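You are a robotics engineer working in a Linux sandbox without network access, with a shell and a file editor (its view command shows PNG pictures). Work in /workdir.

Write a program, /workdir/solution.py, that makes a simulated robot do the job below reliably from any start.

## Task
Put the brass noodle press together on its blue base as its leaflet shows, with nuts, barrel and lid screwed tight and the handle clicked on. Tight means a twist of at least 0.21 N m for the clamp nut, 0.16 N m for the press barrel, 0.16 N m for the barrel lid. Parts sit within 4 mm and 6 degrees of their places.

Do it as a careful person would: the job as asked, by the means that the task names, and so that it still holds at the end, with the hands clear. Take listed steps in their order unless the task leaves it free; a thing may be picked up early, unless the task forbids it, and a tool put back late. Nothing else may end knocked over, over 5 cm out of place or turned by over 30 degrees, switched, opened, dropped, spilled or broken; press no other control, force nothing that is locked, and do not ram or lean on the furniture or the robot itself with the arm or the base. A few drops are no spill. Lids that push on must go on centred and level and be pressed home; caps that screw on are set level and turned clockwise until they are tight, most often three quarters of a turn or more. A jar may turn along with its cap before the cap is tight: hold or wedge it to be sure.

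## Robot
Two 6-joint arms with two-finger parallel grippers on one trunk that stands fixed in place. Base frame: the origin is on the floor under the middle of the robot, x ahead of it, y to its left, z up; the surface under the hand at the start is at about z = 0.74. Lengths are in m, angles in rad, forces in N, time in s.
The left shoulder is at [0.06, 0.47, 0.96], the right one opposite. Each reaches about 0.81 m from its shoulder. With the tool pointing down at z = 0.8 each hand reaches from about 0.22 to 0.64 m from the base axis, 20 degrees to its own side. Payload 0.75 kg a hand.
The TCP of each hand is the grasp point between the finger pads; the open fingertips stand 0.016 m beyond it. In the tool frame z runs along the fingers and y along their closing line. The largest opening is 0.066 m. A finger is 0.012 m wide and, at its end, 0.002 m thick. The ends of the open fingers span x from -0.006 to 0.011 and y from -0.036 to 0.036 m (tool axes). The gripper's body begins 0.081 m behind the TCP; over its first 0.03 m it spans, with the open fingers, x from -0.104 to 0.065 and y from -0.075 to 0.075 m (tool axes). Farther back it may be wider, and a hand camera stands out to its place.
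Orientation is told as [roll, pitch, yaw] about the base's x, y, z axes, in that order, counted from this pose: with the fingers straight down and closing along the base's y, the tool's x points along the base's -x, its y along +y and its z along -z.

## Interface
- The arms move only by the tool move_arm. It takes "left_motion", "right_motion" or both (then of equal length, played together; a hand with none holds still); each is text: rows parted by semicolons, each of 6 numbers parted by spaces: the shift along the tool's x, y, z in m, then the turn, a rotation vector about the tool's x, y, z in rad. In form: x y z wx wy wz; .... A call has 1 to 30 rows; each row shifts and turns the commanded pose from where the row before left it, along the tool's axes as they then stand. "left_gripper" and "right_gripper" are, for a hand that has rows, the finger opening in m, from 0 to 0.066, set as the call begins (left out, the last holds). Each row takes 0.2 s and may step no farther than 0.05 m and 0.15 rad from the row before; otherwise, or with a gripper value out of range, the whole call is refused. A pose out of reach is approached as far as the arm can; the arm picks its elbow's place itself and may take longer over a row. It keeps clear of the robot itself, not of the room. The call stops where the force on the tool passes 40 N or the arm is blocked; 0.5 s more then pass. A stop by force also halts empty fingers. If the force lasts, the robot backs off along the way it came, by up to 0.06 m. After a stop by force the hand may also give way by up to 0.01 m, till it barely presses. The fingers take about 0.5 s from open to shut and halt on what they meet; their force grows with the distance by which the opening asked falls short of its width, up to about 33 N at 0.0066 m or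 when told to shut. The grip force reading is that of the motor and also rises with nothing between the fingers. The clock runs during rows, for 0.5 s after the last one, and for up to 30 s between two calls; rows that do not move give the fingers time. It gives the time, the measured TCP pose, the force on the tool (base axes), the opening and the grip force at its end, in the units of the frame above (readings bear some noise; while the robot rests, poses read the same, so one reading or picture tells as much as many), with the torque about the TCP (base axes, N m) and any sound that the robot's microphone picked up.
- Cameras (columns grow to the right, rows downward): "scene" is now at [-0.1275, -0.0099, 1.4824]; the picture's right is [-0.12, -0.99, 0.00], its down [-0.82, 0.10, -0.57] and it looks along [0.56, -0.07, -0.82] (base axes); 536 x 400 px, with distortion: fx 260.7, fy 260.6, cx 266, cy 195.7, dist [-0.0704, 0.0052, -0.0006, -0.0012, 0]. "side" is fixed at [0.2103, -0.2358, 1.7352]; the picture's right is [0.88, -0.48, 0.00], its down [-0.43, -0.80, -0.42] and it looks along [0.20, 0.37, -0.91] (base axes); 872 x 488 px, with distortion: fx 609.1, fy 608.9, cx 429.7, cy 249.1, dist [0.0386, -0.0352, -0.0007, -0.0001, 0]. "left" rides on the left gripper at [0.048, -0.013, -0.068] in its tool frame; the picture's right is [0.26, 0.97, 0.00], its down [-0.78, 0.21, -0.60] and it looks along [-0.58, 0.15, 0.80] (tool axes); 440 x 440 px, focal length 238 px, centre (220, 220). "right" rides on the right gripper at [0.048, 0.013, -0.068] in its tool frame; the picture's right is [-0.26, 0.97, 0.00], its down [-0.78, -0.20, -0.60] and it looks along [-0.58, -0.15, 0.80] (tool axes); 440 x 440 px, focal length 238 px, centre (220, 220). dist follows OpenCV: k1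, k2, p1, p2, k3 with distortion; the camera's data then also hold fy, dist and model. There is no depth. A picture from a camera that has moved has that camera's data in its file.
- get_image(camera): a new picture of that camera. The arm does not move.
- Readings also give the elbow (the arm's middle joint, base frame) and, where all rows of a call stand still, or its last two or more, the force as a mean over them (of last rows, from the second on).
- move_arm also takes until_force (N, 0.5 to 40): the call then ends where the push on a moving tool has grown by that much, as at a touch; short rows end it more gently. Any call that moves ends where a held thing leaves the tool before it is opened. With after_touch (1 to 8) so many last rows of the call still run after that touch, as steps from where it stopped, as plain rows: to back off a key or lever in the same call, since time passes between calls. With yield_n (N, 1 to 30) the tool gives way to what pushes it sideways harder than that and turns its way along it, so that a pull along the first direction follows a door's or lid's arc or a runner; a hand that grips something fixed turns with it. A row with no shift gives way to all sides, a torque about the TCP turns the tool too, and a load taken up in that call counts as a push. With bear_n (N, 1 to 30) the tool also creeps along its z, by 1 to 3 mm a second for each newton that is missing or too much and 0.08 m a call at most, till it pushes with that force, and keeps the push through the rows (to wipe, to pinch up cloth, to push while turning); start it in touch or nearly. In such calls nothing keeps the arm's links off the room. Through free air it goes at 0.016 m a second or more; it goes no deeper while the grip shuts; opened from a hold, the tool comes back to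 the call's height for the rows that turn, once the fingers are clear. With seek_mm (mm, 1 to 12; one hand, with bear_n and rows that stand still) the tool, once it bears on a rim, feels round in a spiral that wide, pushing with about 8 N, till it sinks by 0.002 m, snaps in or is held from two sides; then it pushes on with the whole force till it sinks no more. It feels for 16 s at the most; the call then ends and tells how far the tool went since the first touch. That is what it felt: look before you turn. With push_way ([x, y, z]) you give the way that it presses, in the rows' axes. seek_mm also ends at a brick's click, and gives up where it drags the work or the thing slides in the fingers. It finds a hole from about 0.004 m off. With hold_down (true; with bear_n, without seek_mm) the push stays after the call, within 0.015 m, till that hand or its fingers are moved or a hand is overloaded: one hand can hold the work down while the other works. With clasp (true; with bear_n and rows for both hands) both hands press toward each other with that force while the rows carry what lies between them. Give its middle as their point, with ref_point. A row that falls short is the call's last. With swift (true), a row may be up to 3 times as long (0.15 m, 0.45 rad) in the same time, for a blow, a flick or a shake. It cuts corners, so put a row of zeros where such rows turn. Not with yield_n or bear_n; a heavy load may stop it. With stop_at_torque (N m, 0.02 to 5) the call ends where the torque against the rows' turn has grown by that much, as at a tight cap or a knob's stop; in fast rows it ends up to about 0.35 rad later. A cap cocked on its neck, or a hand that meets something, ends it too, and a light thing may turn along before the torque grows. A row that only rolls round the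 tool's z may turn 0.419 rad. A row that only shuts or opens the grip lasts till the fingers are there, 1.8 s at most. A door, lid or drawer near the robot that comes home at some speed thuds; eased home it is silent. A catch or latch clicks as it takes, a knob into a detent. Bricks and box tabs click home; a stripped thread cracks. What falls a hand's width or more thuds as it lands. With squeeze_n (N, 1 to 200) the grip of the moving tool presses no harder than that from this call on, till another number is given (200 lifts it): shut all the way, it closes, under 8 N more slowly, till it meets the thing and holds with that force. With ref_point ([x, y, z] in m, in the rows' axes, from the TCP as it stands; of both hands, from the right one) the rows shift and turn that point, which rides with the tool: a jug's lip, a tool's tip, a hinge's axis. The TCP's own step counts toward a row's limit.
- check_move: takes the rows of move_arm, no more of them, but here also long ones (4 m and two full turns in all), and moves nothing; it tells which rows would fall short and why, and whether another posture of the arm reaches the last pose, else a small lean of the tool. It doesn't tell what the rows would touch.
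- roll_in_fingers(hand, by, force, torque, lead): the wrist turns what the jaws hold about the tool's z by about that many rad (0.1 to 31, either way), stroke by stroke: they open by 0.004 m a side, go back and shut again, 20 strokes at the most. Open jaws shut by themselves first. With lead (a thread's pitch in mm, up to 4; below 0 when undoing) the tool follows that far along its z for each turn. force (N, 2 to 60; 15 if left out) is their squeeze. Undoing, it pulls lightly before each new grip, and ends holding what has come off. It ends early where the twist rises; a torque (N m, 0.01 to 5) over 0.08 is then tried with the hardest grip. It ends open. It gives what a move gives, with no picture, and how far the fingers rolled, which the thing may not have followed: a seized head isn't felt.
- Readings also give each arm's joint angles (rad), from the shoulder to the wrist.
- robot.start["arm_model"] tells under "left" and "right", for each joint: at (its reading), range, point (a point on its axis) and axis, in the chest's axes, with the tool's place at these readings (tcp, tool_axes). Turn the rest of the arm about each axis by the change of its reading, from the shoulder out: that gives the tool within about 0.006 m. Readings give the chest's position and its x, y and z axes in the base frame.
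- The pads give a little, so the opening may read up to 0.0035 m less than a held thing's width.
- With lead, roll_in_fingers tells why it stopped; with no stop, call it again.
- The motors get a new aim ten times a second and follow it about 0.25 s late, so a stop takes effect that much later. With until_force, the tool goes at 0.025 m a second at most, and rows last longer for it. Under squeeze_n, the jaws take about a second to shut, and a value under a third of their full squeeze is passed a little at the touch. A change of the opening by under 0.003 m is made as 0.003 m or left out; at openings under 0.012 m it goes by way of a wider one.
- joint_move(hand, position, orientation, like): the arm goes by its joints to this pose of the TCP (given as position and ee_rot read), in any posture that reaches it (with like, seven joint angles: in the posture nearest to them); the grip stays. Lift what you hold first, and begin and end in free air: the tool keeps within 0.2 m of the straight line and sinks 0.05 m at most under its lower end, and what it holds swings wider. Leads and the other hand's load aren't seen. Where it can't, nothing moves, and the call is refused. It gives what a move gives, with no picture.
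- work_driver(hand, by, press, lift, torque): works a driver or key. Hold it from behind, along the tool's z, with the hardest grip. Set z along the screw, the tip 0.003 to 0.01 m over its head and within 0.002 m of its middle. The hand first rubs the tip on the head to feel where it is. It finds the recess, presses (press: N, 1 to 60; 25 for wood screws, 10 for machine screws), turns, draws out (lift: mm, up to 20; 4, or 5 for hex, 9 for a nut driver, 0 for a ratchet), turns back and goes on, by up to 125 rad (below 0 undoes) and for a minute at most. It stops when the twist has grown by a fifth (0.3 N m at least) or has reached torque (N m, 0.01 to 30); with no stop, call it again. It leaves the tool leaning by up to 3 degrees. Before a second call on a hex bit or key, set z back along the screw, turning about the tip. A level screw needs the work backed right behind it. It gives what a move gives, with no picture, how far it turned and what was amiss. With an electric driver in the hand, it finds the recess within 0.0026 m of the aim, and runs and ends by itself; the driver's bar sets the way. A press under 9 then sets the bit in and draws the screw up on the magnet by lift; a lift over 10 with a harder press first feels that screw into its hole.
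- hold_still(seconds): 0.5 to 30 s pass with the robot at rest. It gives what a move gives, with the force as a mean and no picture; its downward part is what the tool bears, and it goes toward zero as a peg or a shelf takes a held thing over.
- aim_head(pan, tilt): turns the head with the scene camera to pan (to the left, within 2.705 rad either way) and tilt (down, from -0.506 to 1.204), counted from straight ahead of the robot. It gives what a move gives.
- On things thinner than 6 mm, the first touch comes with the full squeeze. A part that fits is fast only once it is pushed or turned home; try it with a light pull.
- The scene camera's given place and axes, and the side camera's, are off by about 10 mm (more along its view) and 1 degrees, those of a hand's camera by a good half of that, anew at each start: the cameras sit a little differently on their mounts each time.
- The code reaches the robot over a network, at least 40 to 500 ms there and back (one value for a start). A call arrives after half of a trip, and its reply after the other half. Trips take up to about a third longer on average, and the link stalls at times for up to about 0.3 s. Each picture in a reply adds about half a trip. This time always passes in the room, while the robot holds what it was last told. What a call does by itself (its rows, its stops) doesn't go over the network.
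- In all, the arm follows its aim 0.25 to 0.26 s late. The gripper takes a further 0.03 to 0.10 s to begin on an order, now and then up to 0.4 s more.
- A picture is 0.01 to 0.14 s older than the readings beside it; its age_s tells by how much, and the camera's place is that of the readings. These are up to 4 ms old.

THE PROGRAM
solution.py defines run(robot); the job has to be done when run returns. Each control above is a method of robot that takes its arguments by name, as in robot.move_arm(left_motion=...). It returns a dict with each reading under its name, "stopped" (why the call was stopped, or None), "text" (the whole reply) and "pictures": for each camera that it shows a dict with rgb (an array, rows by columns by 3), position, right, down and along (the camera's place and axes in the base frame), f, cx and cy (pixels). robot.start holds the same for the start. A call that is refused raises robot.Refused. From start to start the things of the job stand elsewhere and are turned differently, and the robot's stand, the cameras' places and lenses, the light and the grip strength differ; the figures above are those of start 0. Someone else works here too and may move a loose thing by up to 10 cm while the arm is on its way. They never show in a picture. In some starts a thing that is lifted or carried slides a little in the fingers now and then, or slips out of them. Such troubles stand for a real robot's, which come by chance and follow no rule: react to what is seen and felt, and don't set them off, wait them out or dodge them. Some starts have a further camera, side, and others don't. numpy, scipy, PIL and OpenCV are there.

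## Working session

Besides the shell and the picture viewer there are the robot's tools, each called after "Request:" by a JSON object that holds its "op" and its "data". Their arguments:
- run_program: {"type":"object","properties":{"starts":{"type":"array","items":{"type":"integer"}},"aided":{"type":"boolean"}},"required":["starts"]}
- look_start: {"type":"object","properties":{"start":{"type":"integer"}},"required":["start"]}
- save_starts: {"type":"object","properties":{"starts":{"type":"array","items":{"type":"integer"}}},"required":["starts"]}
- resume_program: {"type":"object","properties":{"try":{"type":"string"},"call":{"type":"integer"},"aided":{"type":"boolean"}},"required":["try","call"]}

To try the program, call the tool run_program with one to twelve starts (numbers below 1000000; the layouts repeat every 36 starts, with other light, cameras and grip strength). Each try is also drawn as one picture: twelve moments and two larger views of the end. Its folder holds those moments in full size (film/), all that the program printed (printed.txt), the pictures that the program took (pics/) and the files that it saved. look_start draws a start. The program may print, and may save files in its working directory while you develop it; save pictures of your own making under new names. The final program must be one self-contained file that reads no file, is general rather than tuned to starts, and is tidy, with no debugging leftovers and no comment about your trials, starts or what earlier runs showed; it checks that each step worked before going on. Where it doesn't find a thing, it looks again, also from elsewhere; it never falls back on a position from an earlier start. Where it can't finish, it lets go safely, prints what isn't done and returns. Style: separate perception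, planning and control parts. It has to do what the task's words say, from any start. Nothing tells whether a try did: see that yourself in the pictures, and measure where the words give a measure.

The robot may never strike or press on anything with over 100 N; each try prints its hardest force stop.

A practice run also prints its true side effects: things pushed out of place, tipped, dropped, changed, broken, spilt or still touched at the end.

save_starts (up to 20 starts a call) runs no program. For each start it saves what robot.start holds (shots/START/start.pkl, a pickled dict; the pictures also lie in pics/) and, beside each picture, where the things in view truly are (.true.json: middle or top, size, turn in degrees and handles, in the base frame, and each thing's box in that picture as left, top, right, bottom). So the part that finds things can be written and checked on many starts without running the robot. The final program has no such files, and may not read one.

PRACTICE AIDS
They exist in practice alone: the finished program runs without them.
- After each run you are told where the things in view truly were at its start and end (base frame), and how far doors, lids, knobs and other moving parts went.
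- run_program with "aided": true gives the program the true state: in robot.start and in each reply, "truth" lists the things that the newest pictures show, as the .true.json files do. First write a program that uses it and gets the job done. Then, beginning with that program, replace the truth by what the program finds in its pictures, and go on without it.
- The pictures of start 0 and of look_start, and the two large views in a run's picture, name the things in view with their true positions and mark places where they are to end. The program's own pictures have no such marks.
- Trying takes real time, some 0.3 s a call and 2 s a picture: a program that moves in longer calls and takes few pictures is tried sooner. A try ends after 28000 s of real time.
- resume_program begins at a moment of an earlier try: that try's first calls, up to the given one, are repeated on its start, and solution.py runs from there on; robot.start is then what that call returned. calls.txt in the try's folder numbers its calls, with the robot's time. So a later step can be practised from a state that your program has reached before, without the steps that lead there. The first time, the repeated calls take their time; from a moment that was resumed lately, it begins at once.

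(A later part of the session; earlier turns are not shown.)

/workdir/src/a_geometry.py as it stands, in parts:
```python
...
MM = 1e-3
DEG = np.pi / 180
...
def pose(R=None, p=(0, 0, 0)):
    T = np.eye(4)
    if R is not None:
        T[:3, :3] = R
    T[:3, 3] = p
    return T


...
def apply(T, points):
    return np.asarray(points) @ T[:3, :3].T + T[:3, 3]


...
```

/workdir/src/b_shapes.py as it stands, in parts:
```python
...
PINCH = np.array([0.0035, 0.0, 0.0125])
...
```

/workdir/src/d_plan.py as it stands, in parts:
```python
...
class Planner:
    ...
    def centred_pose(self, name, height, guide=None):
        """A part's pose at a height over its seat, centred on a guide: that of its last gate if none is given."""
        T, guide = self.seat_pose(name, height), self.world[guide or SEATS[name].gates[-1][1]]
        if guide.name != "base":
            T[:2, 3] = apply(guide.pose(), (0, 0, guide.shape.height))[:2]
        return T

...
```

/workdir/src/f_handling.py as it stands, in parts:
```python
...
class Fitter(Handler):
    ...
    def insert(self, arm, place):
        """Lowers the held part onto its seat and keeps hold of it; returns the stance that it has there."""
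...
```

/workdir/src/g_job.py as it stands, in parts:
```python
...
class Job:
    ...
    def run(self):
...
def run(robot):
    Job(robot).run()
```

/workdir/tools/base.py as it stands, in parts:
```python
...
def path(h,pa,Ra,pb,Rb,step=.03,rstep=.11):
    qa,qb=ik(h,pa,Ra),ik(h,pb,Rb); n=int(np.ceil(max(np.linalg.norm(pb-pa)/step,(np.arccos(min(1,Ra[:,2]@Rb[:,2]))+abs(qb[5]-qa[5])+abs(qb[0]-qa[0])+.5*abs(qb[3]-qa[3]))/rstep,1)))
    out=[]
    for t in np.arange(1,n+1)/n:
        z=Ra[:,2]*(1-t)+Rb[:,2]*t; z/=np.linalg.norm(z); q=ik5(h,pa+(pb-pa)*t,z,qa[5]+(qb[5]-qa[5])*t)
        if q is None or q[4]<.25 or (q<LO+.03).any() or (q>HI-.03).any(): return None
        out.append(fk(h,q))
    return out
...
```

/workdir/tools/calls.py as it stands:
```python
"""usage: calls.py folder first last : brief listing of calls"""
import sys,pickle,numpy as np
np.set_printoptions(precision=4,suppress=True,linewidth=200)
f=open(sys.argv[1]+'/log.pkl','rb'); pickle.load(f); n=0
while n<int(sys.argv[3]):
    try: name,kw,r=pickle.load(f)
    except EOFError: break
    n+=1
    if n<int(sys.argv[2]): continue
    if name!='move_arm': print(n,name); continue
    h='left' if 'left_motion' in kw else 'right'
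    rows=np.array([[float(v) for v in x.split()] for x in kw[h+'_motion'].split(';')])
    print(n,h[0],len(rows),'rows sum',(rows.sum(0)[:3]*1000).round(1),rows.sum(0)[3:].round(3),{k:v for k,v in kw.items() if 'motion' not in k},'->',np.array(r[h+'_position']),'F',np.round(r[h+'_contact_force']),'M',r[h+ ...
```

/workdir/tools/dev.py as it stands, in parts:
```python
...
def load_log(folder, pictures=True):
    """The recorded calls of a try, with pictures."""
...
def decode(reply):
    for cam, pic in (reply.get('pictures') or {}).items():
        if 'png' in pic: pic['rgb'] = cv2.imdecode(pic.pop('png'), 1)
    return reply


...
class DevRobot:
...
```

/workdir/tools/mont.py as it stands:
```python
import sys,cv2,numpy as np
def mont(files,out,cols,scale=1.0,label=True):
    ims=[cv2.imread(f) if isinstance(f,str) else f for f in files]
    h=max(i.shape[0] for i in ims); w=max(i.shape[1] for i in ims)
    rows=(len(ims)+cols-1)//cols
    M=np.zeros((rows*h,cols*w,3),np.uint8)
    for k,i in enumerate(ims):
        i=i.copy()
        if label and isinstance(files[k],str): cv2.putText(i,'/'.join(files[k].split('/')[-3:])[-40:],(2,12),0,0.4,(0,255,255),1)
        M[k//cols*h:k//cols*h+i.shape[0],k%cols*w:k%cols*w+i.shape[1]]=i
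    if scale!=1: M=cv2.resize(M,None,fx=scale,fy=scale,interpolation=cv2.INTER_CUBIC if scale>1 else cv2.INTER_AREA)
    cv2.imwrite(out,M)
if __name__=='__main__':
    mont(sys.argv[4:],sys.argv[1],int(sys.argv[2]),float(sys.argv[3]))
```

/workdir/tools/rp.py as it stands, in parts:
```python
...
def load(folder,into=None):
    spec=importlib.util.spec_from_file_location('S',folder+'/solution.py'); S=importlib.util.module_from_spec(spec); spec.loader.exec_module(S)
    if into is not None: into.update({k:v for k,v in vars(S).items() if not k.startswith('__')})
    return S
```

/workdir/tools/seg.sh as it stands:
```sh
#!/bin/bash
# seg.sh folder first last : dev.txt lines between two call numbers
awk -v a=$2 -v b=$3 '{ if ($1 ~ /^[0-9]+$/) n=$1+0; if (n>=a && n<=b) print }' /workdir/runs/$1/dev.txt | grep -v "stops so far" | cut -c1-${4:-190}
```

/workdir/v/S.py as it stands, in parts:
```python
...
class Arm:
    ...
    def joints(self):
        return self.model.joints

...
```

View /workdir/v/m.png

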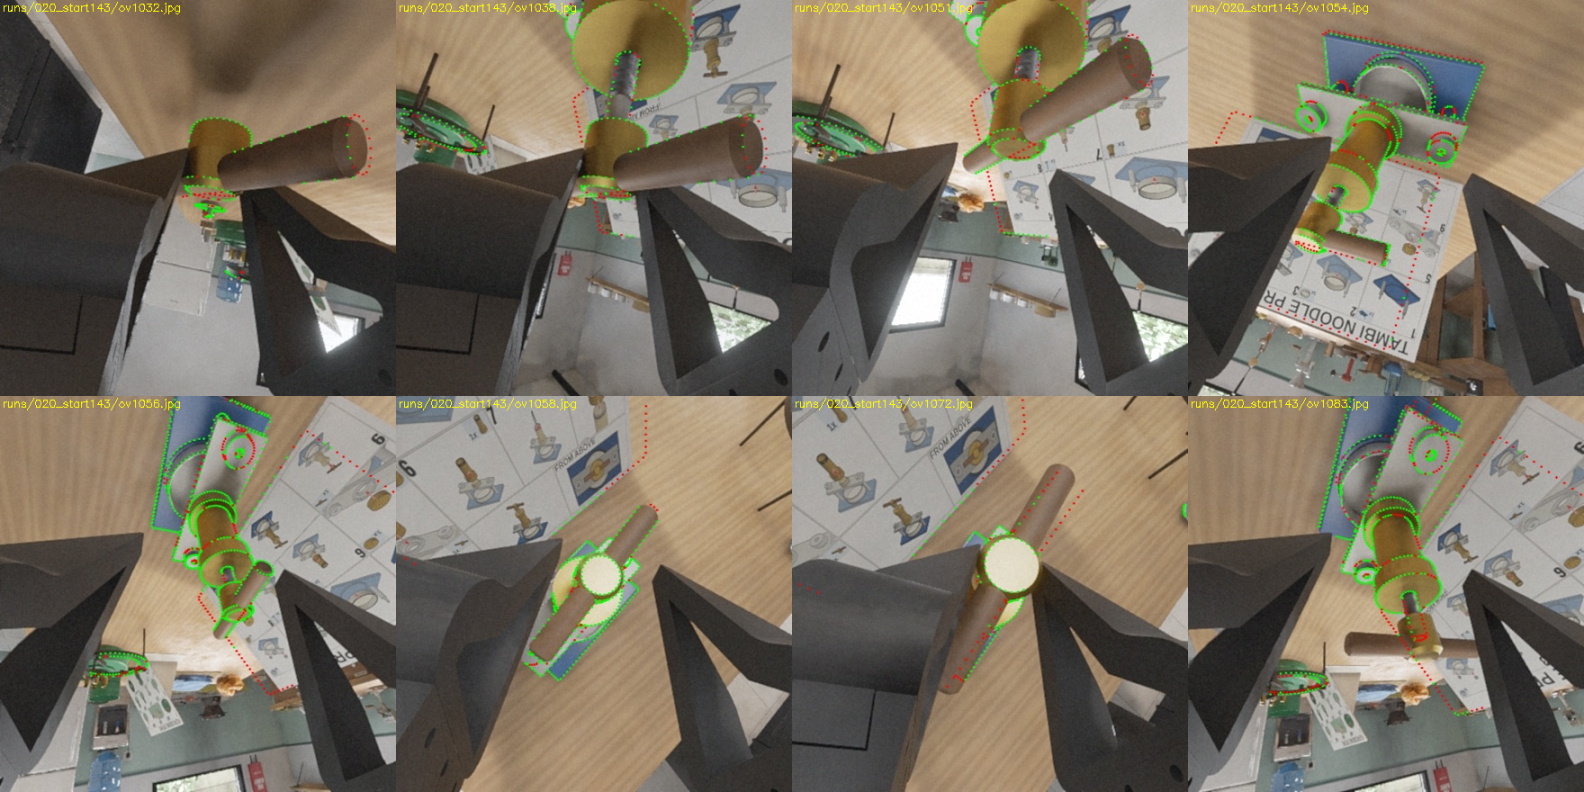

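```bash
cd /workdir && cat tools/rp.py && cat > v/t1.py <<'EOF'
import sys; sys.path.insert(0,'/workdir/tools')
from rp import load
folder='runs/020_start116'; load(folder,globals())
r=DevRobot(None,folder); job=Job(r); W=job.world
call=job.link.call
def c2(name,**k):
    out=call(name,**k)
    if name=='move_arm' and 150<=r.n<=213:
        h='right' if 'right_motion' in k else 'left'; arm=job.fitter.arms[h]; ax=job.planner.centred_pose('nut 1',.1)[:3,3]
        T=arm.pose(); p=apply(T,PINCH)-ax; n=len(k[h+'_motion'].split(';'))
        print(r.n,n,'pinch-axis world',(p/MM).round(1),'tool',(p@T[:3,:3]/MM).round(1),'tilt',(T[:2,2]/DEG).round(1),'w%.1f'%(arm.opening/MM),'F',np.round(out[h+'_contact_force']),'q5 %.2f'%arm.joints[5],'bias',(arm.bias/DEG).round(2))
    if r.n>213: raise SystemExit
    return out
job.link.call=c2
job.run()
EOF
python3 v/t1.py 2>&1 | cut -c1-210
```

```text
"""Replay helper: from rp import *; S=load(folder) gives that try's own program as a module."""
import os,sys
os.environ['OPENBLAS_NUM_THREADS']='1'; os.environ['OMP_NUM_THREADS']='1'
import importlib.util
def load(folder,into=None):
    spec=importlib.util.spec_from_file_location('S',folder+'/solution.py'); S=importlib.util.module_from_spec(spec); spec.loader.exec_module(S)
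    if into is not None: into.update({k:v for k,v in vars(S).items() if not k.startswith('__')})
    return S
150 2 pinch-axis world [ 0.6  0.8 31.1] tool [  0.8   0.  -31.1] tilt [-0.2 -0.2] w43.7 F [-2. -1. -5.] q5 2.85 bias [ 0.09 -0.03 -0.67  0.08  0.37 -0.13]
152 30 pinch-axis world [-4.  -6.5 55.9] tool [  7.5   2.9 -55.8] tilt [-0.3 -0.4] w43.7 F [ 7.  6. -1.] q5 -0.69 bias [ 0.09 -0.02 -0.56  0.08  0.26  0.06]
153 19 pinch-axis world [ 0.3 -0.2 27. ] tool [  0.3   0.3 -27. ] tilt [0.2 0.1] w43.7 F [1. 1. 2.] q5 -2.89 bias [ 0.09 -0.02 -0.56  0.08  0.26  0.06]
155 3 pinch-axis world [ 0.4  0.4 11.1] tool [  0.6  -0.2 -11.1] tilt [0.3 0.1] w43.7 F [3. 2. 4.] q5 -2.89 bias [ 0.09  0.21 -0.68  0.09  0.33 -0.11]
156 1 pinch-axis world [-0.7 -0.3 10. ] tool [ -0.9  -0.  -10. ] tilt [-0.4 -0.4] w43.7 F [-12.  -9.  -1.] q5 -2.89 bias [ 0.09  0.33 -0.9   0.09  0.65 -0.16]
157 3 pinch-axis world [-0.3 -0.1 10.2] tool [ -0.4  -0.  -10.2] tilt [-0.3 -0.3] w27.0 F [-2. -2.  3.] q5 -2.90 bias [ 0.09  0.15 -0.52  0.09  0.12 -0.33]
158 30 pinch-axis world [-0.6 -0.2  9.2] tool [ 0.6 -0.  -9.2] tilt [ 0.3 -0.2] w27.0 F [11.  8.  5.] q5 0.36 bias [ 0.09  0.15 -0.52  0.09  0.12 -0.33]
159 23 pinch-axis world [-0.6 -0.2  9.1] tool [-0.5 -0.3 -9.1] tilt [ 0.3 -0.2] w27.0 F [ 1.  2. -3.] q5 2.86 bias [ 0.09  0.15 -0.52  0.09  0.12 -0.33]
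160 1 pinch-axis world [-0.5 -0.1  9.1] tool [-0.3 -0.3 -9.1] tilt [ 0.3 -0.1] w27.0 F [ 8.  4. -0.] q5 2.86 bias [ 0.09  0.15 -0.52  0.09  0.12 -0.33]
161 3 pinch-axis world [-0.5 -0.2  9. ] tool [-0.5 -0.2 -9. ] tilt [ 0.3 -0.2] w44.0 F [6. 4. 0.] q5 2.86 bias [ 0.09  0.15 -0.52  0.09  0.12 -0.33]
162 30 pinch-axis world [-1.8 -0.2  7.1] tool [ 1.2  1.4 -7.1] tilt [-0.1  0.2] w44.0 F [12.  8.  0.] q5 -0.29 bias [ 0.09  0.15 -0.52  0.09  0.12 -0.33]
163 24 pinch-axis world [-3.1  0.7  7.7] tool [-2.5 -1.9 -7.7] tilt [-0.1 -0.2] w44.0 F [ 7.  7. -2.] q5 -2.89 bias [ 0.09  0.15 -0.52  0.09  0.12 -0.33]
165 1 pinch-axis world [-0.5 -0.   8.2] tool [-0.5 -0.2 -8.2] tilt [0.  0.2] w44.0 F [-11.  -7.  -1.] q5 -2.90 bias [-0.1   0.15 -1.08  0.11  0.35 -0.38]
166 3 pinch-axis world [ 0.  -0.1  9.1] tool [ 0.   0.  -9.1] tilt [0.1 0.1] w28.6 F [-7. -5.  1.] q5 -2.89 bias [-0.07  0.43 -1.54 -0.02  0.6  -0.37]
167 30 pinch-axis world [0.6 0.1 8.2] tool [-0.7 -0.1 -8.2] tilt [ 0.4 -0.1] w27.0 F [14.  9.  3.] q5 0.36 bias [-0.07  0.43 -1.54 -0.02  0.6  -0.37]
168 23 pinch-axis world [-0.5 -0.7  7.6] tool [-0.9 -0.  -7.6] tilt [-0.1 -0.3] w27.0 F [9. 6. 3.] q5 2.86 bias [-0.07  0.43 -1.54 -0.02  0.6  -0.37]
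169 1 pinch-axis world [-0.8 -0.8  7.6] tool [-1.1 -0.2 -7.6] tilt [-0.1 -0.3] w27.0 F [-10.  -8.  -5.] q5 2.86 bias [-0.07  0.43 -1.54 -0.02  0.6  -0.37]
170 3 pinch-axis world [ 0.1 -0.8  9.2] tool [-0.6  0.6 -9.2] tilt [ 0.  -0.4] w44.0 F [-8. -7. -2.] q5 2.86 bias [-0.07  0.43 -1.54 -0.02  0.6  -0.37]
171 30 pinch-axis world [ 2.   0.4 10.8] tool [ -1.5  -1.5 -10.8] tilt [0.4 0. ] w44.0 F [9. 6. 1.] q5 -0.28 bias [-0.07  0.43 -1.54 -0.02  0.6  -0.37]
172 24 pinch-axis world [ 0.8 -0.6  7.5] tool [ 0.4  0.9 -7.5] tilt [ 0.1 -0.3] w44.0 F [ 2.  3. -2.] q5 -2.89 bias [-0.07  0.43 -1.54 -0.02  0.6  -0.37]
174 1 pinch-axis world [1.2 0.9 6.4] tool [ 1.5 -0.3 -6.4] tilt [0.3 0.2] w44.0 F [13.  9. -1.] q5 -2.90 bias [-0.1   0.37 -1.42  0.21  0.53 -0.53]
175 1 pinch-axis world [ 0.3 -0.2  6.4] tool [ 0.2  0.3 -6.4] tilt [ 0.  -0.1] w44.0 F [ 2.  1. -2.] q5 -2.89 bias [-0.1   0.37 -1.42  0.19  0.81 -0.34]
176 3 pinch-axis world [-0.2 -0.3  6.5] tool [-0.3  0.2 -6.5] tilt [-0.1 -0.1] w28.6 F [-8. -5. -1.] q5 -2.89 bias [-0.1   0.37 -1.42  0.19  0.77 -0.4 ]
177 30 pinch-axis world [-0.2 -0.3  5.6] tool [ 0.3 -0.2 -5.6] tilt [-0.3 -0.4] w28.6 F [12.  9.  3.] q5 0.36 bias [-0.1   0.37 -1.42  0.19  0.77 -0.4 ]
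178 23 pinch-axis world [-0.4 -0.3  5.3] tool [-0.5 -0.2 -5.3] tilt [-0.1 -0.3] w28.4 F [ 3.  1. -0.] q5 2.86 bias [-0.1   0.37 -1.42  0.19  0.77 -0.4 ]
179 1 pinch-axis world [-0.5 -0.3  5.4] tool [-0.6 -0.3 -5.4] tilt [-0.1 -0.2] w28.4 F [-10.  -7.  -1.] q5 2.87 bias [-0.1   0.37 -1.42  0.19  0.77 -0.4 ]
180 3 pinch-axis world [-1.5 -1.1  6. ] tool [-1.8 -0.6 -5.9] tilt [-0.4 -0.4] w44.3 F [-7. -5. -2.] q5 2.86 bias [-0.1   0.37 -1.42  0.19  0.77 -0.4 ]
181 30 pinch-axis world [0.8 0.  7.4] tool [-0.5 -0.6 -7.4] tilt [-0.  0.] w44.3 F [ 6.  4. -0.] q5 -0.28 bias [-0.1   0.37 -1.42  0.19  0.77 -0.4 ]
182 24 pinch-axis world [ 1.5 -1.2  6.2] tool [ 0.8  1.7 -6.2] tilt [-0.  -0.3] w44.3 F [ 7.  5. -2.] q5 -2.89 bias [-0.1   0.37 -1.42  0.19  0.77 -0.4 ]
184 1 pinch-axis world [ 0.6 -0.2  6.6] tool [ 0.5  0.4 -6.6] tilt [-0.1  0.1] w44.3 F [14. 10. -0.] q5 -2.89 bias [-0.1   0.16 -1.13  0.26  0.5  -0.65]
185 1 pinch-axis world [-0.6  0.5  5.9] tool [-0.3 -0.7 -5.9] tilt [ 0.1 -0.1] w44.3 F [11.  8. -1.] q5 -2.89 bias [-0.    0.12 -0.91  0.17  0.36 -0.52]
186 1 pinch-axis world [-0.4  1.8  5.6] tool [ 0.4 -1.8 -5.6] tilt [0.1 0.4] w44.3 F [-3. -1.  0.] q5 -2.89 bias [-0.1   0.12 -0.91  0.28  0.35 -0.51]
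187 3 pinch-axis world [0.6 0.2 5.4] tool [ 0.7  0.1 -5.4] tilt [0.  0.3] w28.9 F [-6. -2. -0.] q5 -2.89 bias [-0.19  0.12 -0.91  0.13  0.56 -0.51]
188 30 pinch-axis world [-1.9 -1.   4.9] tool [ 2.1 -0.3 -4.8] tilt [-0.2 -0.4] w28.9 F [10.  7.  2.] q5 0.36 bias [-0.19  0.12 -0.91  0.13  0.56 -0.51]
189 23 pinch-axis world [0.1 0.7 4.1] tool [ 0.7 -0.3 -4.1] tilt [ 0.2 -0.1] w28.9 F [13.  9. -1.] q5 2.86 bias [-0.19  0.12 -0.91  0.13  0.56 -0.51]
190 1 pinch-axis world [0.  0.6 4.1] tool [ 0.5 -0.3 -4.1] tilt [ 0.2 -0.1] w28.9 F [-5. -3. -4.] q5 2.86 bias [-0.19  0.12 -0.91  0.13  0.56 -0.51]
191 3 pinch-axis world [-1.  -0.3  4.6] tool [-0.8 -0.7 -4.6] tilt [-0.1 -0.3] w44.0 F [-8. -6. -1.] q5 2.86 bias [-0.19  0.12 -0.91  0.13  0.56 -0.51]
192 30 pinch-axis world [ 1.2 -1.   8.3] tool [ 0.1 -1.5 -8.3] tilt [0.4 0.1] w44.0 F [8. 6. 2.] q5 -0.28 bias [-0.19  0.12 -0.91  0.13  0.56 -0.51]
193 24 pinch-axis world [-0.7 -1.4  4.5] tool [-1.3  1.  -4.5] tilt [-0.2 -0.4] w44.0 F [ 4.  5. -2.] q5 -2.89 bias [-0.19  0.12 -0.91  0.13  0.56 -0.51]
195 1 pinch-axis world [ 0.8 -1.1  4.6] tool [ 0.2  1.4 -4.6] tilt [ 0.2 -0.2] w44.0 F [-3. -2. -1.] q5 -2.89 bias [-0.19  0.12 -0.91  0.2   0.44 -0.57]
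196 1 pinch-axis world [0.5 1.  4.6] tool [ 0.9 -0.7 -4.6] tilt [0.1 0.4] w44.0 F [-4. -3.  0.] q5 -2.89 bias [-0.19  0.12 -0.91  0.43  0.51 -0.52]
197 1 pinch-axis world [-0.3  0.   4.9] tool [-0.2 -0.1 -4.9] tilt [-0.1  0.1] w44.0 F [-9. -6.  0.] q5 -2.89 bias [-0.19  0.22 -1.09  0.27  0.79 -0.4 ]
198 3 pinch-axis world [-0.2 -0.4  5. ] tool [-0.4  0.2 -5. ] tilt [-0.1 -0.2] w27.0 F [-0. -0.  4.] q5 -2.89 bias [-0.19  0.34 -1.22  0.13  0.82 -0.27]
199 30 pinch-axis world [-0.4 -0.5  4.1] tool [ 0.5 -0.3 -4.1] tilt [0.2 0. ] w27.0 F [4. 4. 1.] q5 0.37 bias [-0.19  0.34 -1.22  0.13  0.82 -0.27]
200 23 pinch-axis world [-0.6 -0.4  3.5] tool [-0.7 -0.2 -3.5] tilt [-0.3 -0.4] w27.0 F [8. 6. 0.] q5 2.87 bias [-0.19  0.34 -1.22  0.13  0.82 -0.27]
201 1 pinch-axis world [-0.7 -0.5  3.5] tool [-0.9 -0.3 -3.5] tilt [-0.3 -0.4] w27.0 F [-9. -7. -3.] q5 2.87 bias [-0.19  0.34 -1.22  0.13  0.82 -0.27]
202 3 pinch-axis world [-0.3 -0.5  5.7] tool [-0.7  0.  -5.7] tilt [-0.3 -0.4] w44.0 F [-12.  -7.  -2.] q5 2.87 bias [-0.19  0.34 -1.22  0.13  0.82 -0.27]
203 30 pinch-axis world [ 0.  -1.8  5.8] tool [ 1.5 -1.1 -5.8] tilt [-0.2 -0.3] w44.0 F [ 3.  2. -0.] q5 -0.28 bias [-0.19  0.34 -1.22  0.13  0.82 -0.27]
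204 24 pinch-axis world [-0.1 -2.   3.3] tool [-1.   1.8 -3.2] tilt [-0.3 -0.4] w44.0 F [-1.  0. -3.] q5 -2.89 bias [-0.19  0.34 -1.22  0.13  0.82 -0.27]
206 1 pinch-axis world [ 0.1 -1.8  4.6] tool [-0.7  1.7 -4.6] tilt [-0.2 -0.3] w44.0 F [-6. -5. -3.] q5 -2.89 bias [-0.19  0.26 -1.17  0.13  0.5  -0.24]
207 1 pinch-axis world [1.9 1.2 2.4] tool [ 2.3 -0.3 -2.4] tilt [0.6 0.4] w44.0 F [4. 1. 0.] q5 -2.89 bias [-0.1   0.26 -0.97  0.25 -0.05 -0.39]
208 1 pinch-axis world [1.  1.  5.9] tool [ 1.3 -0.4 -5.9] tilt [0.1 0.1] w44.0 F [-10.  -7.  -1.] q5 -2.90 bias [-0.1   0.26 -1.13  0.28  0.56 -0.47]
209 3 pinch-axis world [1.4 0.2 6. ] tool [ 1.4  0.4 -6. ] tilt [ 0.3 -0. ] w28.6 F [-10.  -8.   0.] q5 -2.90 bias [-0.1   0.26 -0.77  0.28  0.33 -0.44]
210 30 pinch-axis world [ 0.  -0.6  5.3] tool [ 0.1 -0.6 -5.3] tilt [ 0.2 -0.1] w27.0 F [8. 7. 5.] q5 0.36 bias [-0.1   0.26 -0.77  0.28  0.33 -0.44]
211 23 pinch-axis world [ 9.  -3.5  9.4] tool [-9.2 -3.7 -9.2] tilt [1.7 0.3] w0.0 F [9. 6. 1.] q5 0.65 bias [-0.1   0.26 -0.77  0.28  0.33 -0.44]
Once more, since the hand was stopped in turning the nut 1.
212 1 pinch-axis world [ 9.  -3.5  9.3] tool [-9.2 -3.7 -9.1] tilt [1.7 0.3] w0.0 F [9. 5. 1.] q5 0.65 bias [0. 0. 0. 0. 0. 0.]
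213 3 pinch-axis world [ 2.7 -1.3  8.4] tool [-2.8 -1.4 -8.3] tilt [0.9 0.1] w43.5 F [6. 5. 2.] q5 0.65 bias [0. 0. 0. 0. 0. 0.]
```

```bash
cd /workdir && for s in 126 118 122; do echo == $s; grep -n "TROUBLE\|!!\|SHIFT" runs/020_start$s/dev.txt | grep -v "torque grew\|TROUBLE in fit" | cut -c1-200 | head -40; done; echo == 116; grep -n "SHIFT" runs/020_start116/dev.txt runs/020_start143/dev.txt
```

```text
== 126
193:342    TROUBLE in screw_home the fingers came down on something at the nut 2 
219:391    TROUBLE in screw_home the fingers came down on something at the nut 2 
289:526    TROUBLE in screw_home the fingers came down on something at the nut 2 
298:          SHIFT HAND [-2.3 -1.1 -0.9]
303:          SHIFT HAND [ 0.5 -0.   2. ]
622:   !! [1104] heard: snap
== 118
175:321     TROUBLE in _pass_gate the nut 2 does not go onto its seat w27.2 F[ 13 -16   2] M0.13 nut 2[ 73.8   2.6 108.1] lean[ 0.2 -0.5]
176:321    TROUBLE in insert the nut 2 does not go onto its seat w27.2 F[ 13 -16   2] M0.13 nut 2[ 73.8   2.6 108.1] lean[ 0.2 -0.5]
299:          SHIFT HAND [-2.2 -2.8 -2.9]
392:   !! [670] stopped in row 11 (right hand): the held thing left the tool; the commanded pose is now the measured one
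393:670     TROUBLE in _turn the hand was stopped in turning the barrel w0.0 F[-2 -2  0] M0.04 barrel[-0.4  0.7 98.3] lean[ 1.1 -0.8]
394:670    TROUBLE in screw_home the hand was stopped in turning the barrel 
398:   !! [671] stopped in row 1 (right hand): the held thing left the tool; the commanded pose is now the measured one
524:   !! [868] heard: snap
== 122
16:52     TROUBLE in approach the dish is not where it was 
17:52    TROUBLE in pick the dish is not where it was 
47:          SHIFT HAND [-3.7 -9.9 -1.2]
233:   !! [418] stopped in row 20 (left hand): the held thing left the tool; the commanded pose is now the measured one
234:418     TROUBLE in _turn the hand was stopped in turning the nut 2 w0.0 F[-5  4 -2] M-0.09 nut 2[77.9 -0.2 95.9] lean[ 0.1 -0.3]
235:418    TROUBLE in screw_home the hand was stopped in turning the nut 2 
406:685     TROUBLE in _pass_gate the lid does not go onto its seat w54.0 F[ 8 -9  6] M0.09 lid[ -2.3   5.5 219.1] lean[ 0.4 -0.8]
407:685    TROUBLE in insert the lid does not go onto its seat w54.0 F[ 8 -9  6] M0.09 lid[ -2.3   5.5 219.1] lean[ 0.4 -0.8]
433:738     TROUBLE in _pass_gate the lid does not go onto its seat w55.2 F[ 8 -8  7] M0.12 lid[ -3.1   2.5 224.8] lean[0.9 0.6]
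434:738    TROUBLE in insert the lid does not go onto its seat w55.2 F[ 8 -8  7] M0.12 lid[ -3.1   2.5 224.8] lean[0.9 0.6]
520:   !! [875] heard: snap
526:879     TROUBLE in check_seat the handle sits askew 
527:879    TROUBLE in inspect the handle sits askew w46.1 F[ 1  1 -4] M-0.04 handle[  0.7  -0.3 224.5] lean[0.1 0.2]
549:915    TROUBLE in inspect the base is not where it was w46.1 F[-5  6 -4] M-0.11 handle[ -1.4   4.5 230.5] lean[-0.  0.]
== 116
```

```bash
cd /workdir && tools/seg.sh 020_start126 318 400 170; python3 tools/calls.py runs/020_start126 333 342 | cut -c1-200
```

```text
319        look r 0.0deg 0.6mm ba:0.60 nu2*0.63
319 t696  insert right 
321        look r 0.1deg 0.5mm ba:0.35 br:0.70 nu2*0.62
321 t703   _pass_gate right nut 2 0.109 0.104 
325        look r 0.2deg 0.4mm ba:0.59 br:0.54 nu2*0.68
      after _pass_gate w27.0 F[3 1 4] M-0.02 nut 2[ 77.4  -1.3 103.1] lean[-0.   0.4]
      after insert w27.0 F[-16  -8   3] M0.03
331 t714  _turn right nut 2 0.8727 
332 t717   let_go right w27.0 F[-10 -10   0] M0.09
      turned 57 
334 t719  inspect right nut 2 
336        look r 0.1deg 0.6mm br:0.71 nu2:0.65 ba:0.77
336 t720   check_seat nut 2 
      seat 0.01 nut 2[ 76.3   0.1 103.9] lean[0.6 0.2] 0.67
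      after inspect w43.9 F[12 10 -3] M-0.12 nut 2[ 76.3   0.1 103.9] lean[0.6 0.2]
336 t720  find_missing 
336 t720  screw_home nut 2 
336 t720   approach move(nut 2 right c6.0 tilt45) 0.021 
338        look r 0.1deg 0.1mm br:0.59 nu2:0.68(2.3mm 0.5deg)
342    TROUBLE in screw_home the fingers came down on something at the nut 2 
342   TROUBLE in fit the fingers came down on something at the nut 2 
342 t730 clear_hands 
345        look r 0.3deg 1.7mm ba:0.69 di:0.58 br:0.65 nu1:0.35 nu2:0.54 ba:0.69 pl:0.73 li:0.78 ha:0.67
347        look r 0.1deg 1.4mm ba:0.67 di:0.52 br:0.71 nu1:0.32 nu2:0.61 ba:0.70 pl:0.63
347 t738 fit nut 2 
347 t738  find_missing 
347 t738  screw_home nut 2 
347 t738   approach move(nut 2 right c6.7 tilt45) 0.021 
349        look r 0.2deg 1.3mm ba:0.76 br:0.55 nu2:0.69
356 t751   _turn right nut 2 0.8727 
357 t754    let_go right w26.8 F[-12 -13   0] M0.14
      turned 57 
361        look r 0.1deg 1.0mm ba:0.68 br:0.54 nu2:0.70
366 t764   _turn right nut 2 0.8727 
367 t766    let_go right w27.0 F[-8 -9  1] M0.15
      turned 57 
371        look r 0.1deg 0.2mm ba:0.65 br:0.58 nu2:0.70
374 t775   _turn right nut 2 0.8727 
375 t778    let_go right w27.0 F[-10 -10   2] M0.10
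      turned 57 
379        look r 0.1deg 0.1mm ba:0.64 br:0.57 nu2:0.67
383 t787   _turn right nut 2 0.8727 
384 t790    let_go right w27.0 F[-8 -9  1] M0.13
      turned 57 
388        look r 0.0deg 0.2mm ba:0.60 br:0.56 nu2:0.65
391    TROUBLE in screw_home the fingers came down on something at the nut 2 
391   TROUBLE in fit the fingers came down on something at the nut 2 
391 t798 clear_hands 
394        look r 0.4deg 1.5mm ba:0.69 di:0.62 br:0.65 nu1:0.31 nu2:0.54 ba:0.73 pl:0.73 li:0.76 ha:0.70
396        look r 0.2deg 1.5mm ba:0.68 di:0.51 br:0.70 nu1:0.29 nu2:0.64 ba:0.71 pl:0.61
396 t807 fit nut 2 
396 t807  find_missing 
396 t807  screw_home nut 2 
396 t807   approach move(nut 2 right c7.4 tilt45) 0.021 
398        look r 0.2deg 0.8mm ba:0.72 br:0.57 nu2:0.68
333 r 1 rows sum [-8.9 -0.4 -7.6] [-0.034 -0.015  0.008] {} -> [ 0.6592 -0.0774  0.8624] F [18. 12. -2.] M -0.03 w 0.027 q   
334 r 3 rows sum [0. 0. 0.] [0. 0. 0.] {'right_gripper': 0.044} -> [ 0.6574 -0.077   0.8611] F [ 4.  1. -3.] M 0.12 w 0.0439 q   
335 r 2 rows sum [-23.5   1.6 -22.6] [-0.026 -0.014 -0.002] {} -> [ 0.6555 -0.0715  0.8888] F [12. 10. -3.] M -0.12 w 0.0439 q   
336 get_image
337 r 16 rows sum [ 24.1 -12.8  23.1] [-0.491  0.015 -0.626] {'right_gripper': 0.044} -> [ 0.6638 -0.0817  0.8795] F [2. 1. 2.] M 0.01 w 0.0439 q   
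338 get_image
339 r 3 rows sum [10.6 -2.5  8.4] [ 0.002 -0.004  0.008] {} -> [ 0.6634 -0.0814  0.8628] F [4. 3. 3.] M 0.0 w 0.0439 q   
340 r 1 rows sum [-15.6  -3.4 -13.3] [ 0.014 -0.028 -0.008] {} -> [ 0.6635 -0.0824  0.8628] F [20.  9. -3.] M 0.03 w 0.0439 q   
341 r 1 rows sum [ 4.  -1.7  5. ] [0.001 0.002 0.012] {} -> [ 0.666  -0.0846  0.866 ] F [-9. -4. -0.] M 0.02 w 0.0439 q   
342 r 1 rows sum [1.6 7.6 4.9] [-0.011  0.008 -0.022] {} -> [ 0.6666 -0.0844  0.868 ] F [-7. -4.  2.] M 0.01 w 0.0439 q   
```

```bash
cd /workdir && tools/seg.sh 020_start122 655 790 170; tools/seg.sh 020_start122 862 930 170
```

```text
656        look l 0.0deg 0.2mm ba:0.43 li*0.69
656 t1372  insert left 
658        look l 0.4deg 0.6mm br:0.69 nu2:0.46 ba:0.66 pl:0.53 li*0.69
658 t1379   _pass_gate left lid 0.2375 0.2305 
662        look l 0.1deg 0.7mm br:0.70 nu2:0.55 ba:0.69 pl:0.44 li*0.70
      after _pass_gate w55.2 F[  8 -10   4] M-0.05 lid[ -2.5   7.7 225.2] lean[-0.1 -0.5]
667 t1390   _pass_gate left lid 0.222 0.215 
671        look l 0.1deg 0.8mm br:0.69 nu2:0.58 ba:0.67 pl:0.48 li*0.69
677        look l 0.1deg 0.4mm br:0.69 nu2:0.61 ba:0.66 pl:0.43 li*0.22
677 t1399    _wiggle left lid 0.2185 w54.0 F[ 6 -8 10] M0.02 lid[ -1.1   3.8 218.9] lean[0.7 0.5]
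      after _wiggle w54.0 F[ 8 -9  6] M0.09 lid[ -2.3   5.5 219.1] lean[ 0.4 -0.8]
685     TROUBLE in _pass_gate the lid does not go onto its seat w54.0 F[ 8 -9  6] M0.09 lid[ -2.3   5.5 219.1] lean[ 0.4 -0.8]
685    TROUBLE in insert the lid does not go onto its seat w54.0 F[ 8 -9  6] M0.09 lid[ -2.3   5.5 219.1] lean[ 0.4 -0.8]
685   TROUBLE in fit the lid does not go onto its seat 
685 t1416 clear_hands 
686 t1417  put_down left 
688        look l 0.1deg 1.0mm ba:0.59 br:0.62 nu2:0.79 ba:0.70 li*0.33(19.9mm 9.3deg)
690 t1430   let_go left w53.8 F[-2  9  8] M-0.07
694        look l 0.2deg 0.1mm ba:0.60 di:0.72 br:0.55 nu2:0.65 ba:0.64 li:0.71(2.9mm 0.0deg)
      after put_down w65.8 F[ 3 -4 -6] M-0.06
696        look l 0.3deg 0.7mm ba:0.59 di:0.50 br:0.74 nu1:0.60 nu2:0.45 ba:0.71 pl:0.21
698        look l 0.1deg 1.0mm ba:0.75 di:0.48 br:0.71 nu2:0.50 ba:0.68 pl:0.23 li:0.80
698 t1443 fit lid 
698 t1443  find_missing 
698 t1443  pick move(lid left c2.6 tilt15 ->seat) 
698 t1443   approach move(lid left c2.6 tilt15 ->seat) 0.035 
700        look l 0.4deg 1.8mm ba:0.61 di:0.67 br:0.62 nu1:0.72 nu2:0.71 ba:0.52 li:0.67
709        look l 0.2deg 0.5mm ba:0.63 di:0.70 br:0.60 nu1:0.62 ba:0.80 li*0.64
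709 t1460  insert left 
713        look l 0.1deg 0.7mm br:0.70 nu1:0.50 nu2:0.42 ba:0.68 pl:0.50 li*0.64
713 t1477   _pass_gate left lid 0.2375 0.2305 
717        look l 0.1deg 0.2mm br:0.71 nu1:0.53 nu2:0.38 ba:0.68 pl:0.50 li*0.63
      after _pass_gate w55.2 F[ 12 -11   2] M-0.08 lid[ -2.6   6.8 227.8] lean[-0.1 -0.5]
722 t1488   _pass_gate left lid 0.222 0.215 
726        look l 0.0deg 0.5mm br:0.71 nu1:0.58 nu2:0.40 ba:0.66 li*0.65
730        look l 0.0deg 0.1mm br:0.71 nu1:0.55 nu2:0.40 ba:0.69 pl:0.36 li*0.66
730 t1495    _wiggle left lid 0.2185 w55.2 F[ 8 -8 10] M-0.11 lid[ -3.    3.8 225.1] lean[1. 1.]
      after _wiggle w55.2 F[ 8 -8  7] M0.12 lid[ -3.1   2.5 224.8] lean[0.9 0.6]
738     TROUBLE in _pass_gate the lid does not go onto its seat w55.2 F[ 8 -8  7] M0.12 lid[ -3.1   2.5 224.8] lean[0.9 0.6]
738    TROUBLE in insert the lid does not go onto its seat w55.2 F[ 8 -8  7] M0.12 lid[ -3.1   2.5 224.8] lean[0.9 0.6]
738   TROUBLE in fit the lid does not go onto its seat 
738 t1512 clear_hands 
739 t1513  put_down left 
742        look l 0.2deg 1.5mm ba:0.47 di:0.78 br:0.70 nu1:0.60 ba:0.71 li*0.63(0.7mm 4.5deg)
744 t1532   let_go left w55.2 F[-4  6  2] M0.00
748        look l 0.5deg 1.8mm ba:0.65 di:0.64 br:0.58 ba:0.81 li:0.65(2.8mm 0.0deg)
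      after put_down w66.0 F[ 0  0 -5] M0.03
751        look l 0.3deg 1.0mm ba:0.61 di:0.50 br:0.76 nu1:0.53 nu2:0.43 ba:0.70 pl:0.43
753        look l 0.1deg 1.1mm ba:0.76 di:0.45 br:0.71 nu2:0.52 ba:0.70 pl:0.23 li:0.79
753 t1551 fit lid 
753 t1551  find_missing 
753 t1551  pick move(lid left c2.9 tilt23 ->seat) 
753 t1551   approach move(lid left c2.9 tilt23 ->seat) 0.035 
755        look l 0.3deg 1.7mm ba:0.59 di:0.68 br:0.56 nu1:0.57 nu2:0.65 ba:0.61 li:0.67
763        look l 0.1deg 0.6mm ba:0.64 di:0.77 br:0.66 nu2:0.71 ba:0.63 li*0.70
763 t1568  insert left 
765        look l 0.2deg 0.7mm br:0.72 nu2:0.46 ba:0.67 pl:0.51 li*0.65
765 t1576   _pass_gate left lid 0.2375 0.2305 
767        look l 0.1deg 0.2mm ba:0.84 br:0.69 nu1:0.27 nu2:0.51 ba:0.66 pl:0.39 li*0.66
      after _pass_gate w55.2 F[ 12 -13   2] M-0.06 lid[ -1.5   6.1 225.9] lean[-0.2 -0.6]
772 t1585   _pass_gate left lid 0.222 0.215 
775        look l 0.1deg 0.5mm ba:0.85 br:0.67 nu1:0.25 nu2:0.52 ba:0.68 pl:0.43 li*0.67
781        look l 0.1deg 0.5mm ba:0.85 br:0.69 nu1:0.32 nu2:0.52 ba:0.66 pl:0.60 li*0.66
781 t1594    _wiggle left lid 0.2185 w55.2 F[ 7 -8  9] M-0.04 lid[ -2.3   4.1 225.3] lean[1.  1.5]
      after _wiggle w55.0 F[-10  11  -5] M-0.11 lid[ -0.5  11.2 212.9] lean[ 0.1 -1.3]
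      after _pass_gate w55.0 F[-10  11  -5] M-0.11 lid[ -0.5  11.2 212.9] lean[ 0.1 -1.3]
786 t1605   _pass_gate left lid 0.192 0.185 
790        look l 0.1deg 0.6mm ba:0.80 br:0.68 nu1:0.49 nu2:0.62 ba:0.64 pl:0.39 li*0.70(2.0mm 7.4deg)
      after _pass_gate w54.0 F[ 12 -12   3] M0.02 lid[  0.7   1.1 185. ] lean[ 0. -0.]
      after insert w53.8 F[-4  4 -1] M-0.03
864        look l 0.0deg 0.0mm ha*0.69
864 t1745  insert left 
867        look l 0.0deg 0.9mm ba:0.83 br:0.82 nu1:0.66 nu2:0.55 li:0.71 ha*0.72
867 t1755   _pass_gate left handle 0.2375 0.2305 
871        look l 0.1deg 0.2mm ba:0.82 br:0.83 nu1:0.62 nu2:0.53 li:0.70 ha*0.68
      after _pass_gate w27.1 F[2 0 3] M0.02 handle[  1.7   2.8 227. ] lean[-0.8  0.5]
      after insert w27.1 F[-6  4  0] M0.03
874 t1764  click_home left handle 
   !! [875] heard: snap
      after click_home w26.9 F[ 4 -5  9] M0.12 handle[ -1.4   4.5 225. ] lean[-0. -0.]
875 t1765  let_go left w26.9 F[ 4 -5  9] M0.12
877 t1768  inspect left handle 
879        look l 0.0deg 0.1mm ba:0.79 di:0.43 br:0.80 nu1:0.24 nu2:0.20 li:0.67 ha:0.19
879 t1769   check_seat handle 
879     TROUBLE in check_seat the handle sits askew 
879    TROUBLE in inspect the handle sits askew w46.1 F[ 1  1 -4] M-0.04 handle[  0.7  -0.3 224.5] lean[0.1 0.2]
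879   TROUBLE in fit the handle sits askew 
879 t1769 clear_hands 
882        look l 0.2deg 0.8mm ba:0.61 di:0.56 br:0.76 nu1:0.54 nu2:0.45 ba:0.74 pl:0.23 li:0.70 ha:0.69
884        look l 0.2deg 0.6mm ba:0.75 di:0.43 br:0.71 nu2:0.53 ba:0.68 li:0.66 ha:0.61
884 t1782 fit handle 
884 t1782  find_missing 
884 t1782  pick move(handle left c1.1 tilt23 ->seat) 
884 t1782   approach move(handle left c1.1 tilt23 ->seat) 0.035 
886        look l 0.2deg 0.9mm ba:0.73 di:0.66 li:0.74 ha:0.73
892        look l 0.2deg 0.8mm ba:0.67 di:0.71 ba:0.75 pl:0.03 li:0.74 ha*0.65
892 t1793  insert left 
894        look l 0.0deg 0.3mm ba:0.72 di:0.67 ba:0.76 pl:0.04 li:0.76 ha*0.65
894 t1796   _pass_gate left handle 0.2375 0.2305 
898        look l 0.0deg 0.2mm ba:0.75 di:0.63 ba:0.76 li:0.72 ha*0.64
      after _pass_gate w26.9 F[19 -8  3] M0.08 handle[  0.5   1.9 228.5] lean[-0.2  0.2]
      after insert w26.9 F[12 -1  6] M-0.08
904 t1808  click_home left handle 
      after click_home w27.1 F[ 14 -10  30] M0.05 handle[ -1.4   4.5 230.5] lean[-0.  0.]
911 t1816  let_go left w27.1 F[ 14 -10  30] M0.05
913 t1819  inspect left handle 
915        look l 0.0deg 0.0mm ba!MISSED0.75 di:0.21 br:0.08 ba:0.19 li:0.12 ha:0.64
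915    TROUBLE in inspect the base is not where it was w46.1 F[-5  6 -4] M-0.11 handle[ -1.4   4.5 230.5] lean[-0.  0.]
915   TROUBLE in fit the base is not where it was 
915 t1820 clear_hands 
918        look l 0.2deg 0.5mm ba!MISSED0.63 di:0.59 br:0.75 nu1:0.50 nu2:0.57 ba:0.73 li:0.71 ha:0.59(3.9mm 1.1deg)
920        look l 0.2deg 0.7mm ba!MISSED0.77 di:0.45 br:0.73 nu2:0.54 ba:0.67 li:0.67 ha:0.60(3.0mm 0.5deg)
920 t1829 fit handle 
920 t1829  find_missing 
922        look l 0.2deg 0.6mm ba!MISSED0.77 di:0.56 br:0.68 nu1:0.65 nu2:0.67 ba:0.70 pl:0.16 li:0.69 ha:0.63
924        look l 0.2deg 0.7mm ba!MISSED0.77 di:0.54 br:0.69 nu2:0.58 ba:0.72 li:0.64 ha:0.63
926        look l 0.1deg 0.9mm ba!MISSED0.77 di:0.40 br:0.76 nu1:0.64 nu2:0.57 ba:0.74 li:0.77 ha:0.63
      things base [0.499 0.097 0.794]; dish [0.499 0.097 0.77 ]; bridge [0.498 0.098 0.834]; nut 1 [0.509 0.019 0.843]; nut 2 [0.489 0.174 0.843]; die [0.498 0.097 0.844]
END 927 1853.9 cpu 187.125869345
```

```bash
cd /workdir && python3 tools/mont.py v/m.png 4 0.9 runs/020_start122/ov{0658,0662,0671,0677,0730,0790,0879,0915}.jpg
```

```text
(no output)
```

View /workdir/v/m.png

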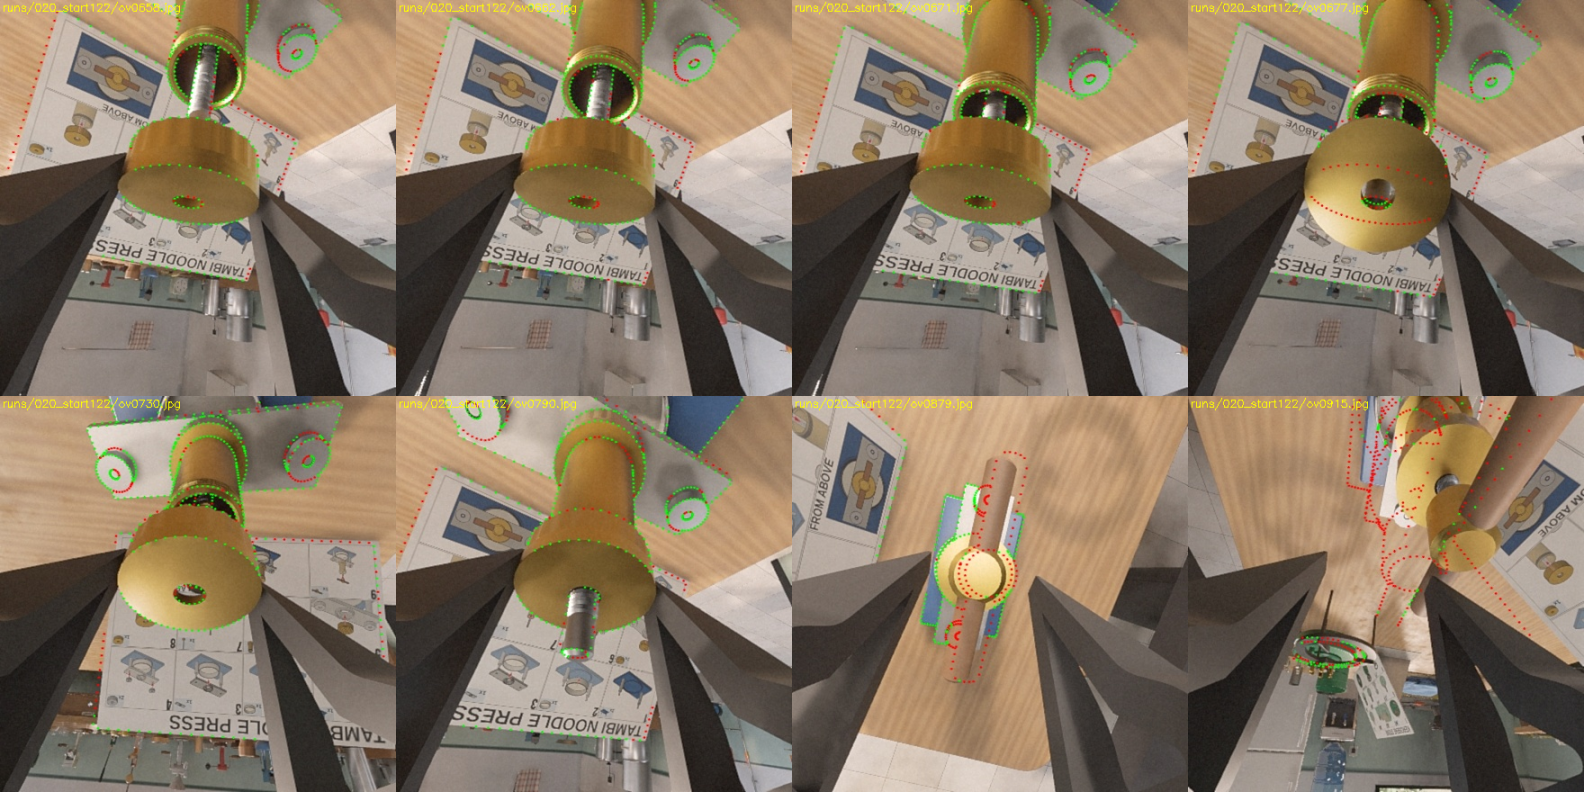

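```bash
cd /workdir && tools/seg.sh 020_start122 622 648 170; python3 tools/calls.py runs/020_start122 910 917 | cut -c1-200; cat > v/t2.py <<'EOF'
import sys; sys.path.insert(0,'/workdir/tools')
from rp import load
folder='runs/020_start122'; load(folder,globals())
start,calls=load_log(folder,False)
ims=[]
for n in (696,698,751,753):
    rgb=decode(calls[n-1][2])['pictures']['left']['rgb']; ov=cv2.imread(folder+'/ov%04d.jpg'%n)
    ims.append(np.vstack([rgb[60:320,110:350,::-1],ov[60:320,110:350]]))
cv2.imwrite('v/m.png',cv2.resize(np.hstack(ims),None,fx=1.6,fy=1.6,interpolation=cv2.INTER_CUBIC))
EOF
python3 v/t2.py
```

```text
622        look l 0.2deg 0.8mm ba:0.76 br:0.79 nu1:0.59 ba:0.69 pl:0.69 li:0.77
622 t1303   check_seat plunger 
      seat -0.08 plunger[  1.   -0.5 110.7] lean[-0.4  0.2] 0.69
      after inspect w33.6 F[ 1  1 -5] M-0.08 plunger[  1.   -0.5 110.7] lean[-0.4  0.2]
622 t1303  find_missing 
622 t1303 fit lid 
622 t1303  find_missing 
622 t1303  pick move(lid right c0.3 tilt8 ->[ 0.427 -0.085] up) 
622 t1303   approach move(lid right c0.3 tilt8 ->[ 0.427 -0.085] up) 0.035 
626        look r 0.1deg 1.7mm li:0.70
634        look r 0.0deg 0.0mm li*0.64(1.6mm 0.5deg)
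634 t1331  put_down right 
636        look r 0.1deg 0.6mm ba:0.68 di:0.30 br:0.61 ba:0.82 li*0.62
638 t1338   let_go right w55.2 F[-1  0  5] M-0.03
642        look r 0.1deg 0.3mm ba:0.70 di:0.45 br:0.61 nu1:0.42 ba:0.65 li:0.63
      after put_down w66.0 F[ 1  1 -4] M-0.02
642 t1342  find_missing 
642 t1342  pick move(lid left c2.4 tilt30 ->seat) 
642 t1342   approach move(lid left c2.4 tilt30 ->seat) 0.035 
647        look l 0.3deg 0.7mm ba:0.47 li:0.67
910 l 2 rows sum [ 5.7 -0.5  6.5] [ 0.008  0.023 -0.001] {} -> [0.4955 0.0919 0.9982] F [ 9. -7. 24.] M -0.01 w 0.0269 q   
911 l 2 rows sum [ 5.8 -0.3  6.6] [0.007 0.024 0.   ] {} -> [0.4955 0.092  0.9977] F [ 14. -10.  30.] M 0.05 w 0.0271 q   
912 l 2 rows sum [-46.5  -4.  -56.1] [-0.089 -0.15   0.038] {} -> [0.4946 0.0918 0.9989] F [ 1.  5. -4.] M 0.02 w 0.0271 q   
913 l 3 rows sum [0. 0. 0.] [0. 0. 0.] {'left_gripper': 0.046} -> [0.4866 0.0843 0.9995] F [-2.  3. -3.] M 0.01 w 0.0466 q   
914 l 2 rows sum [-15.3  -9.3 -13.8] [ 0.019 -0.007  0.008] {} -> [0.4798 0.0798 1.0171] F [-5.  6. -4.] M -0.11 w 0.0461 q   
915 get_image
916 l 3 rows sum [-15.2  -3.9 -29.7] [ 0.008 -0.     0.005] {} -> [0.4642 0.0671 1.0563] F [-11.  12.  -7.] M -0.09 w 0.0461 q   
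917 l 11 rows sum [ 42.    9.5 -11.9] [-0.177  0.067 -1.473] {'left_gripper': 0.066} -> [0.4407 0.1111 1.0447] F [12. -9.  5.] M -0.06 w 0.066 q   
```

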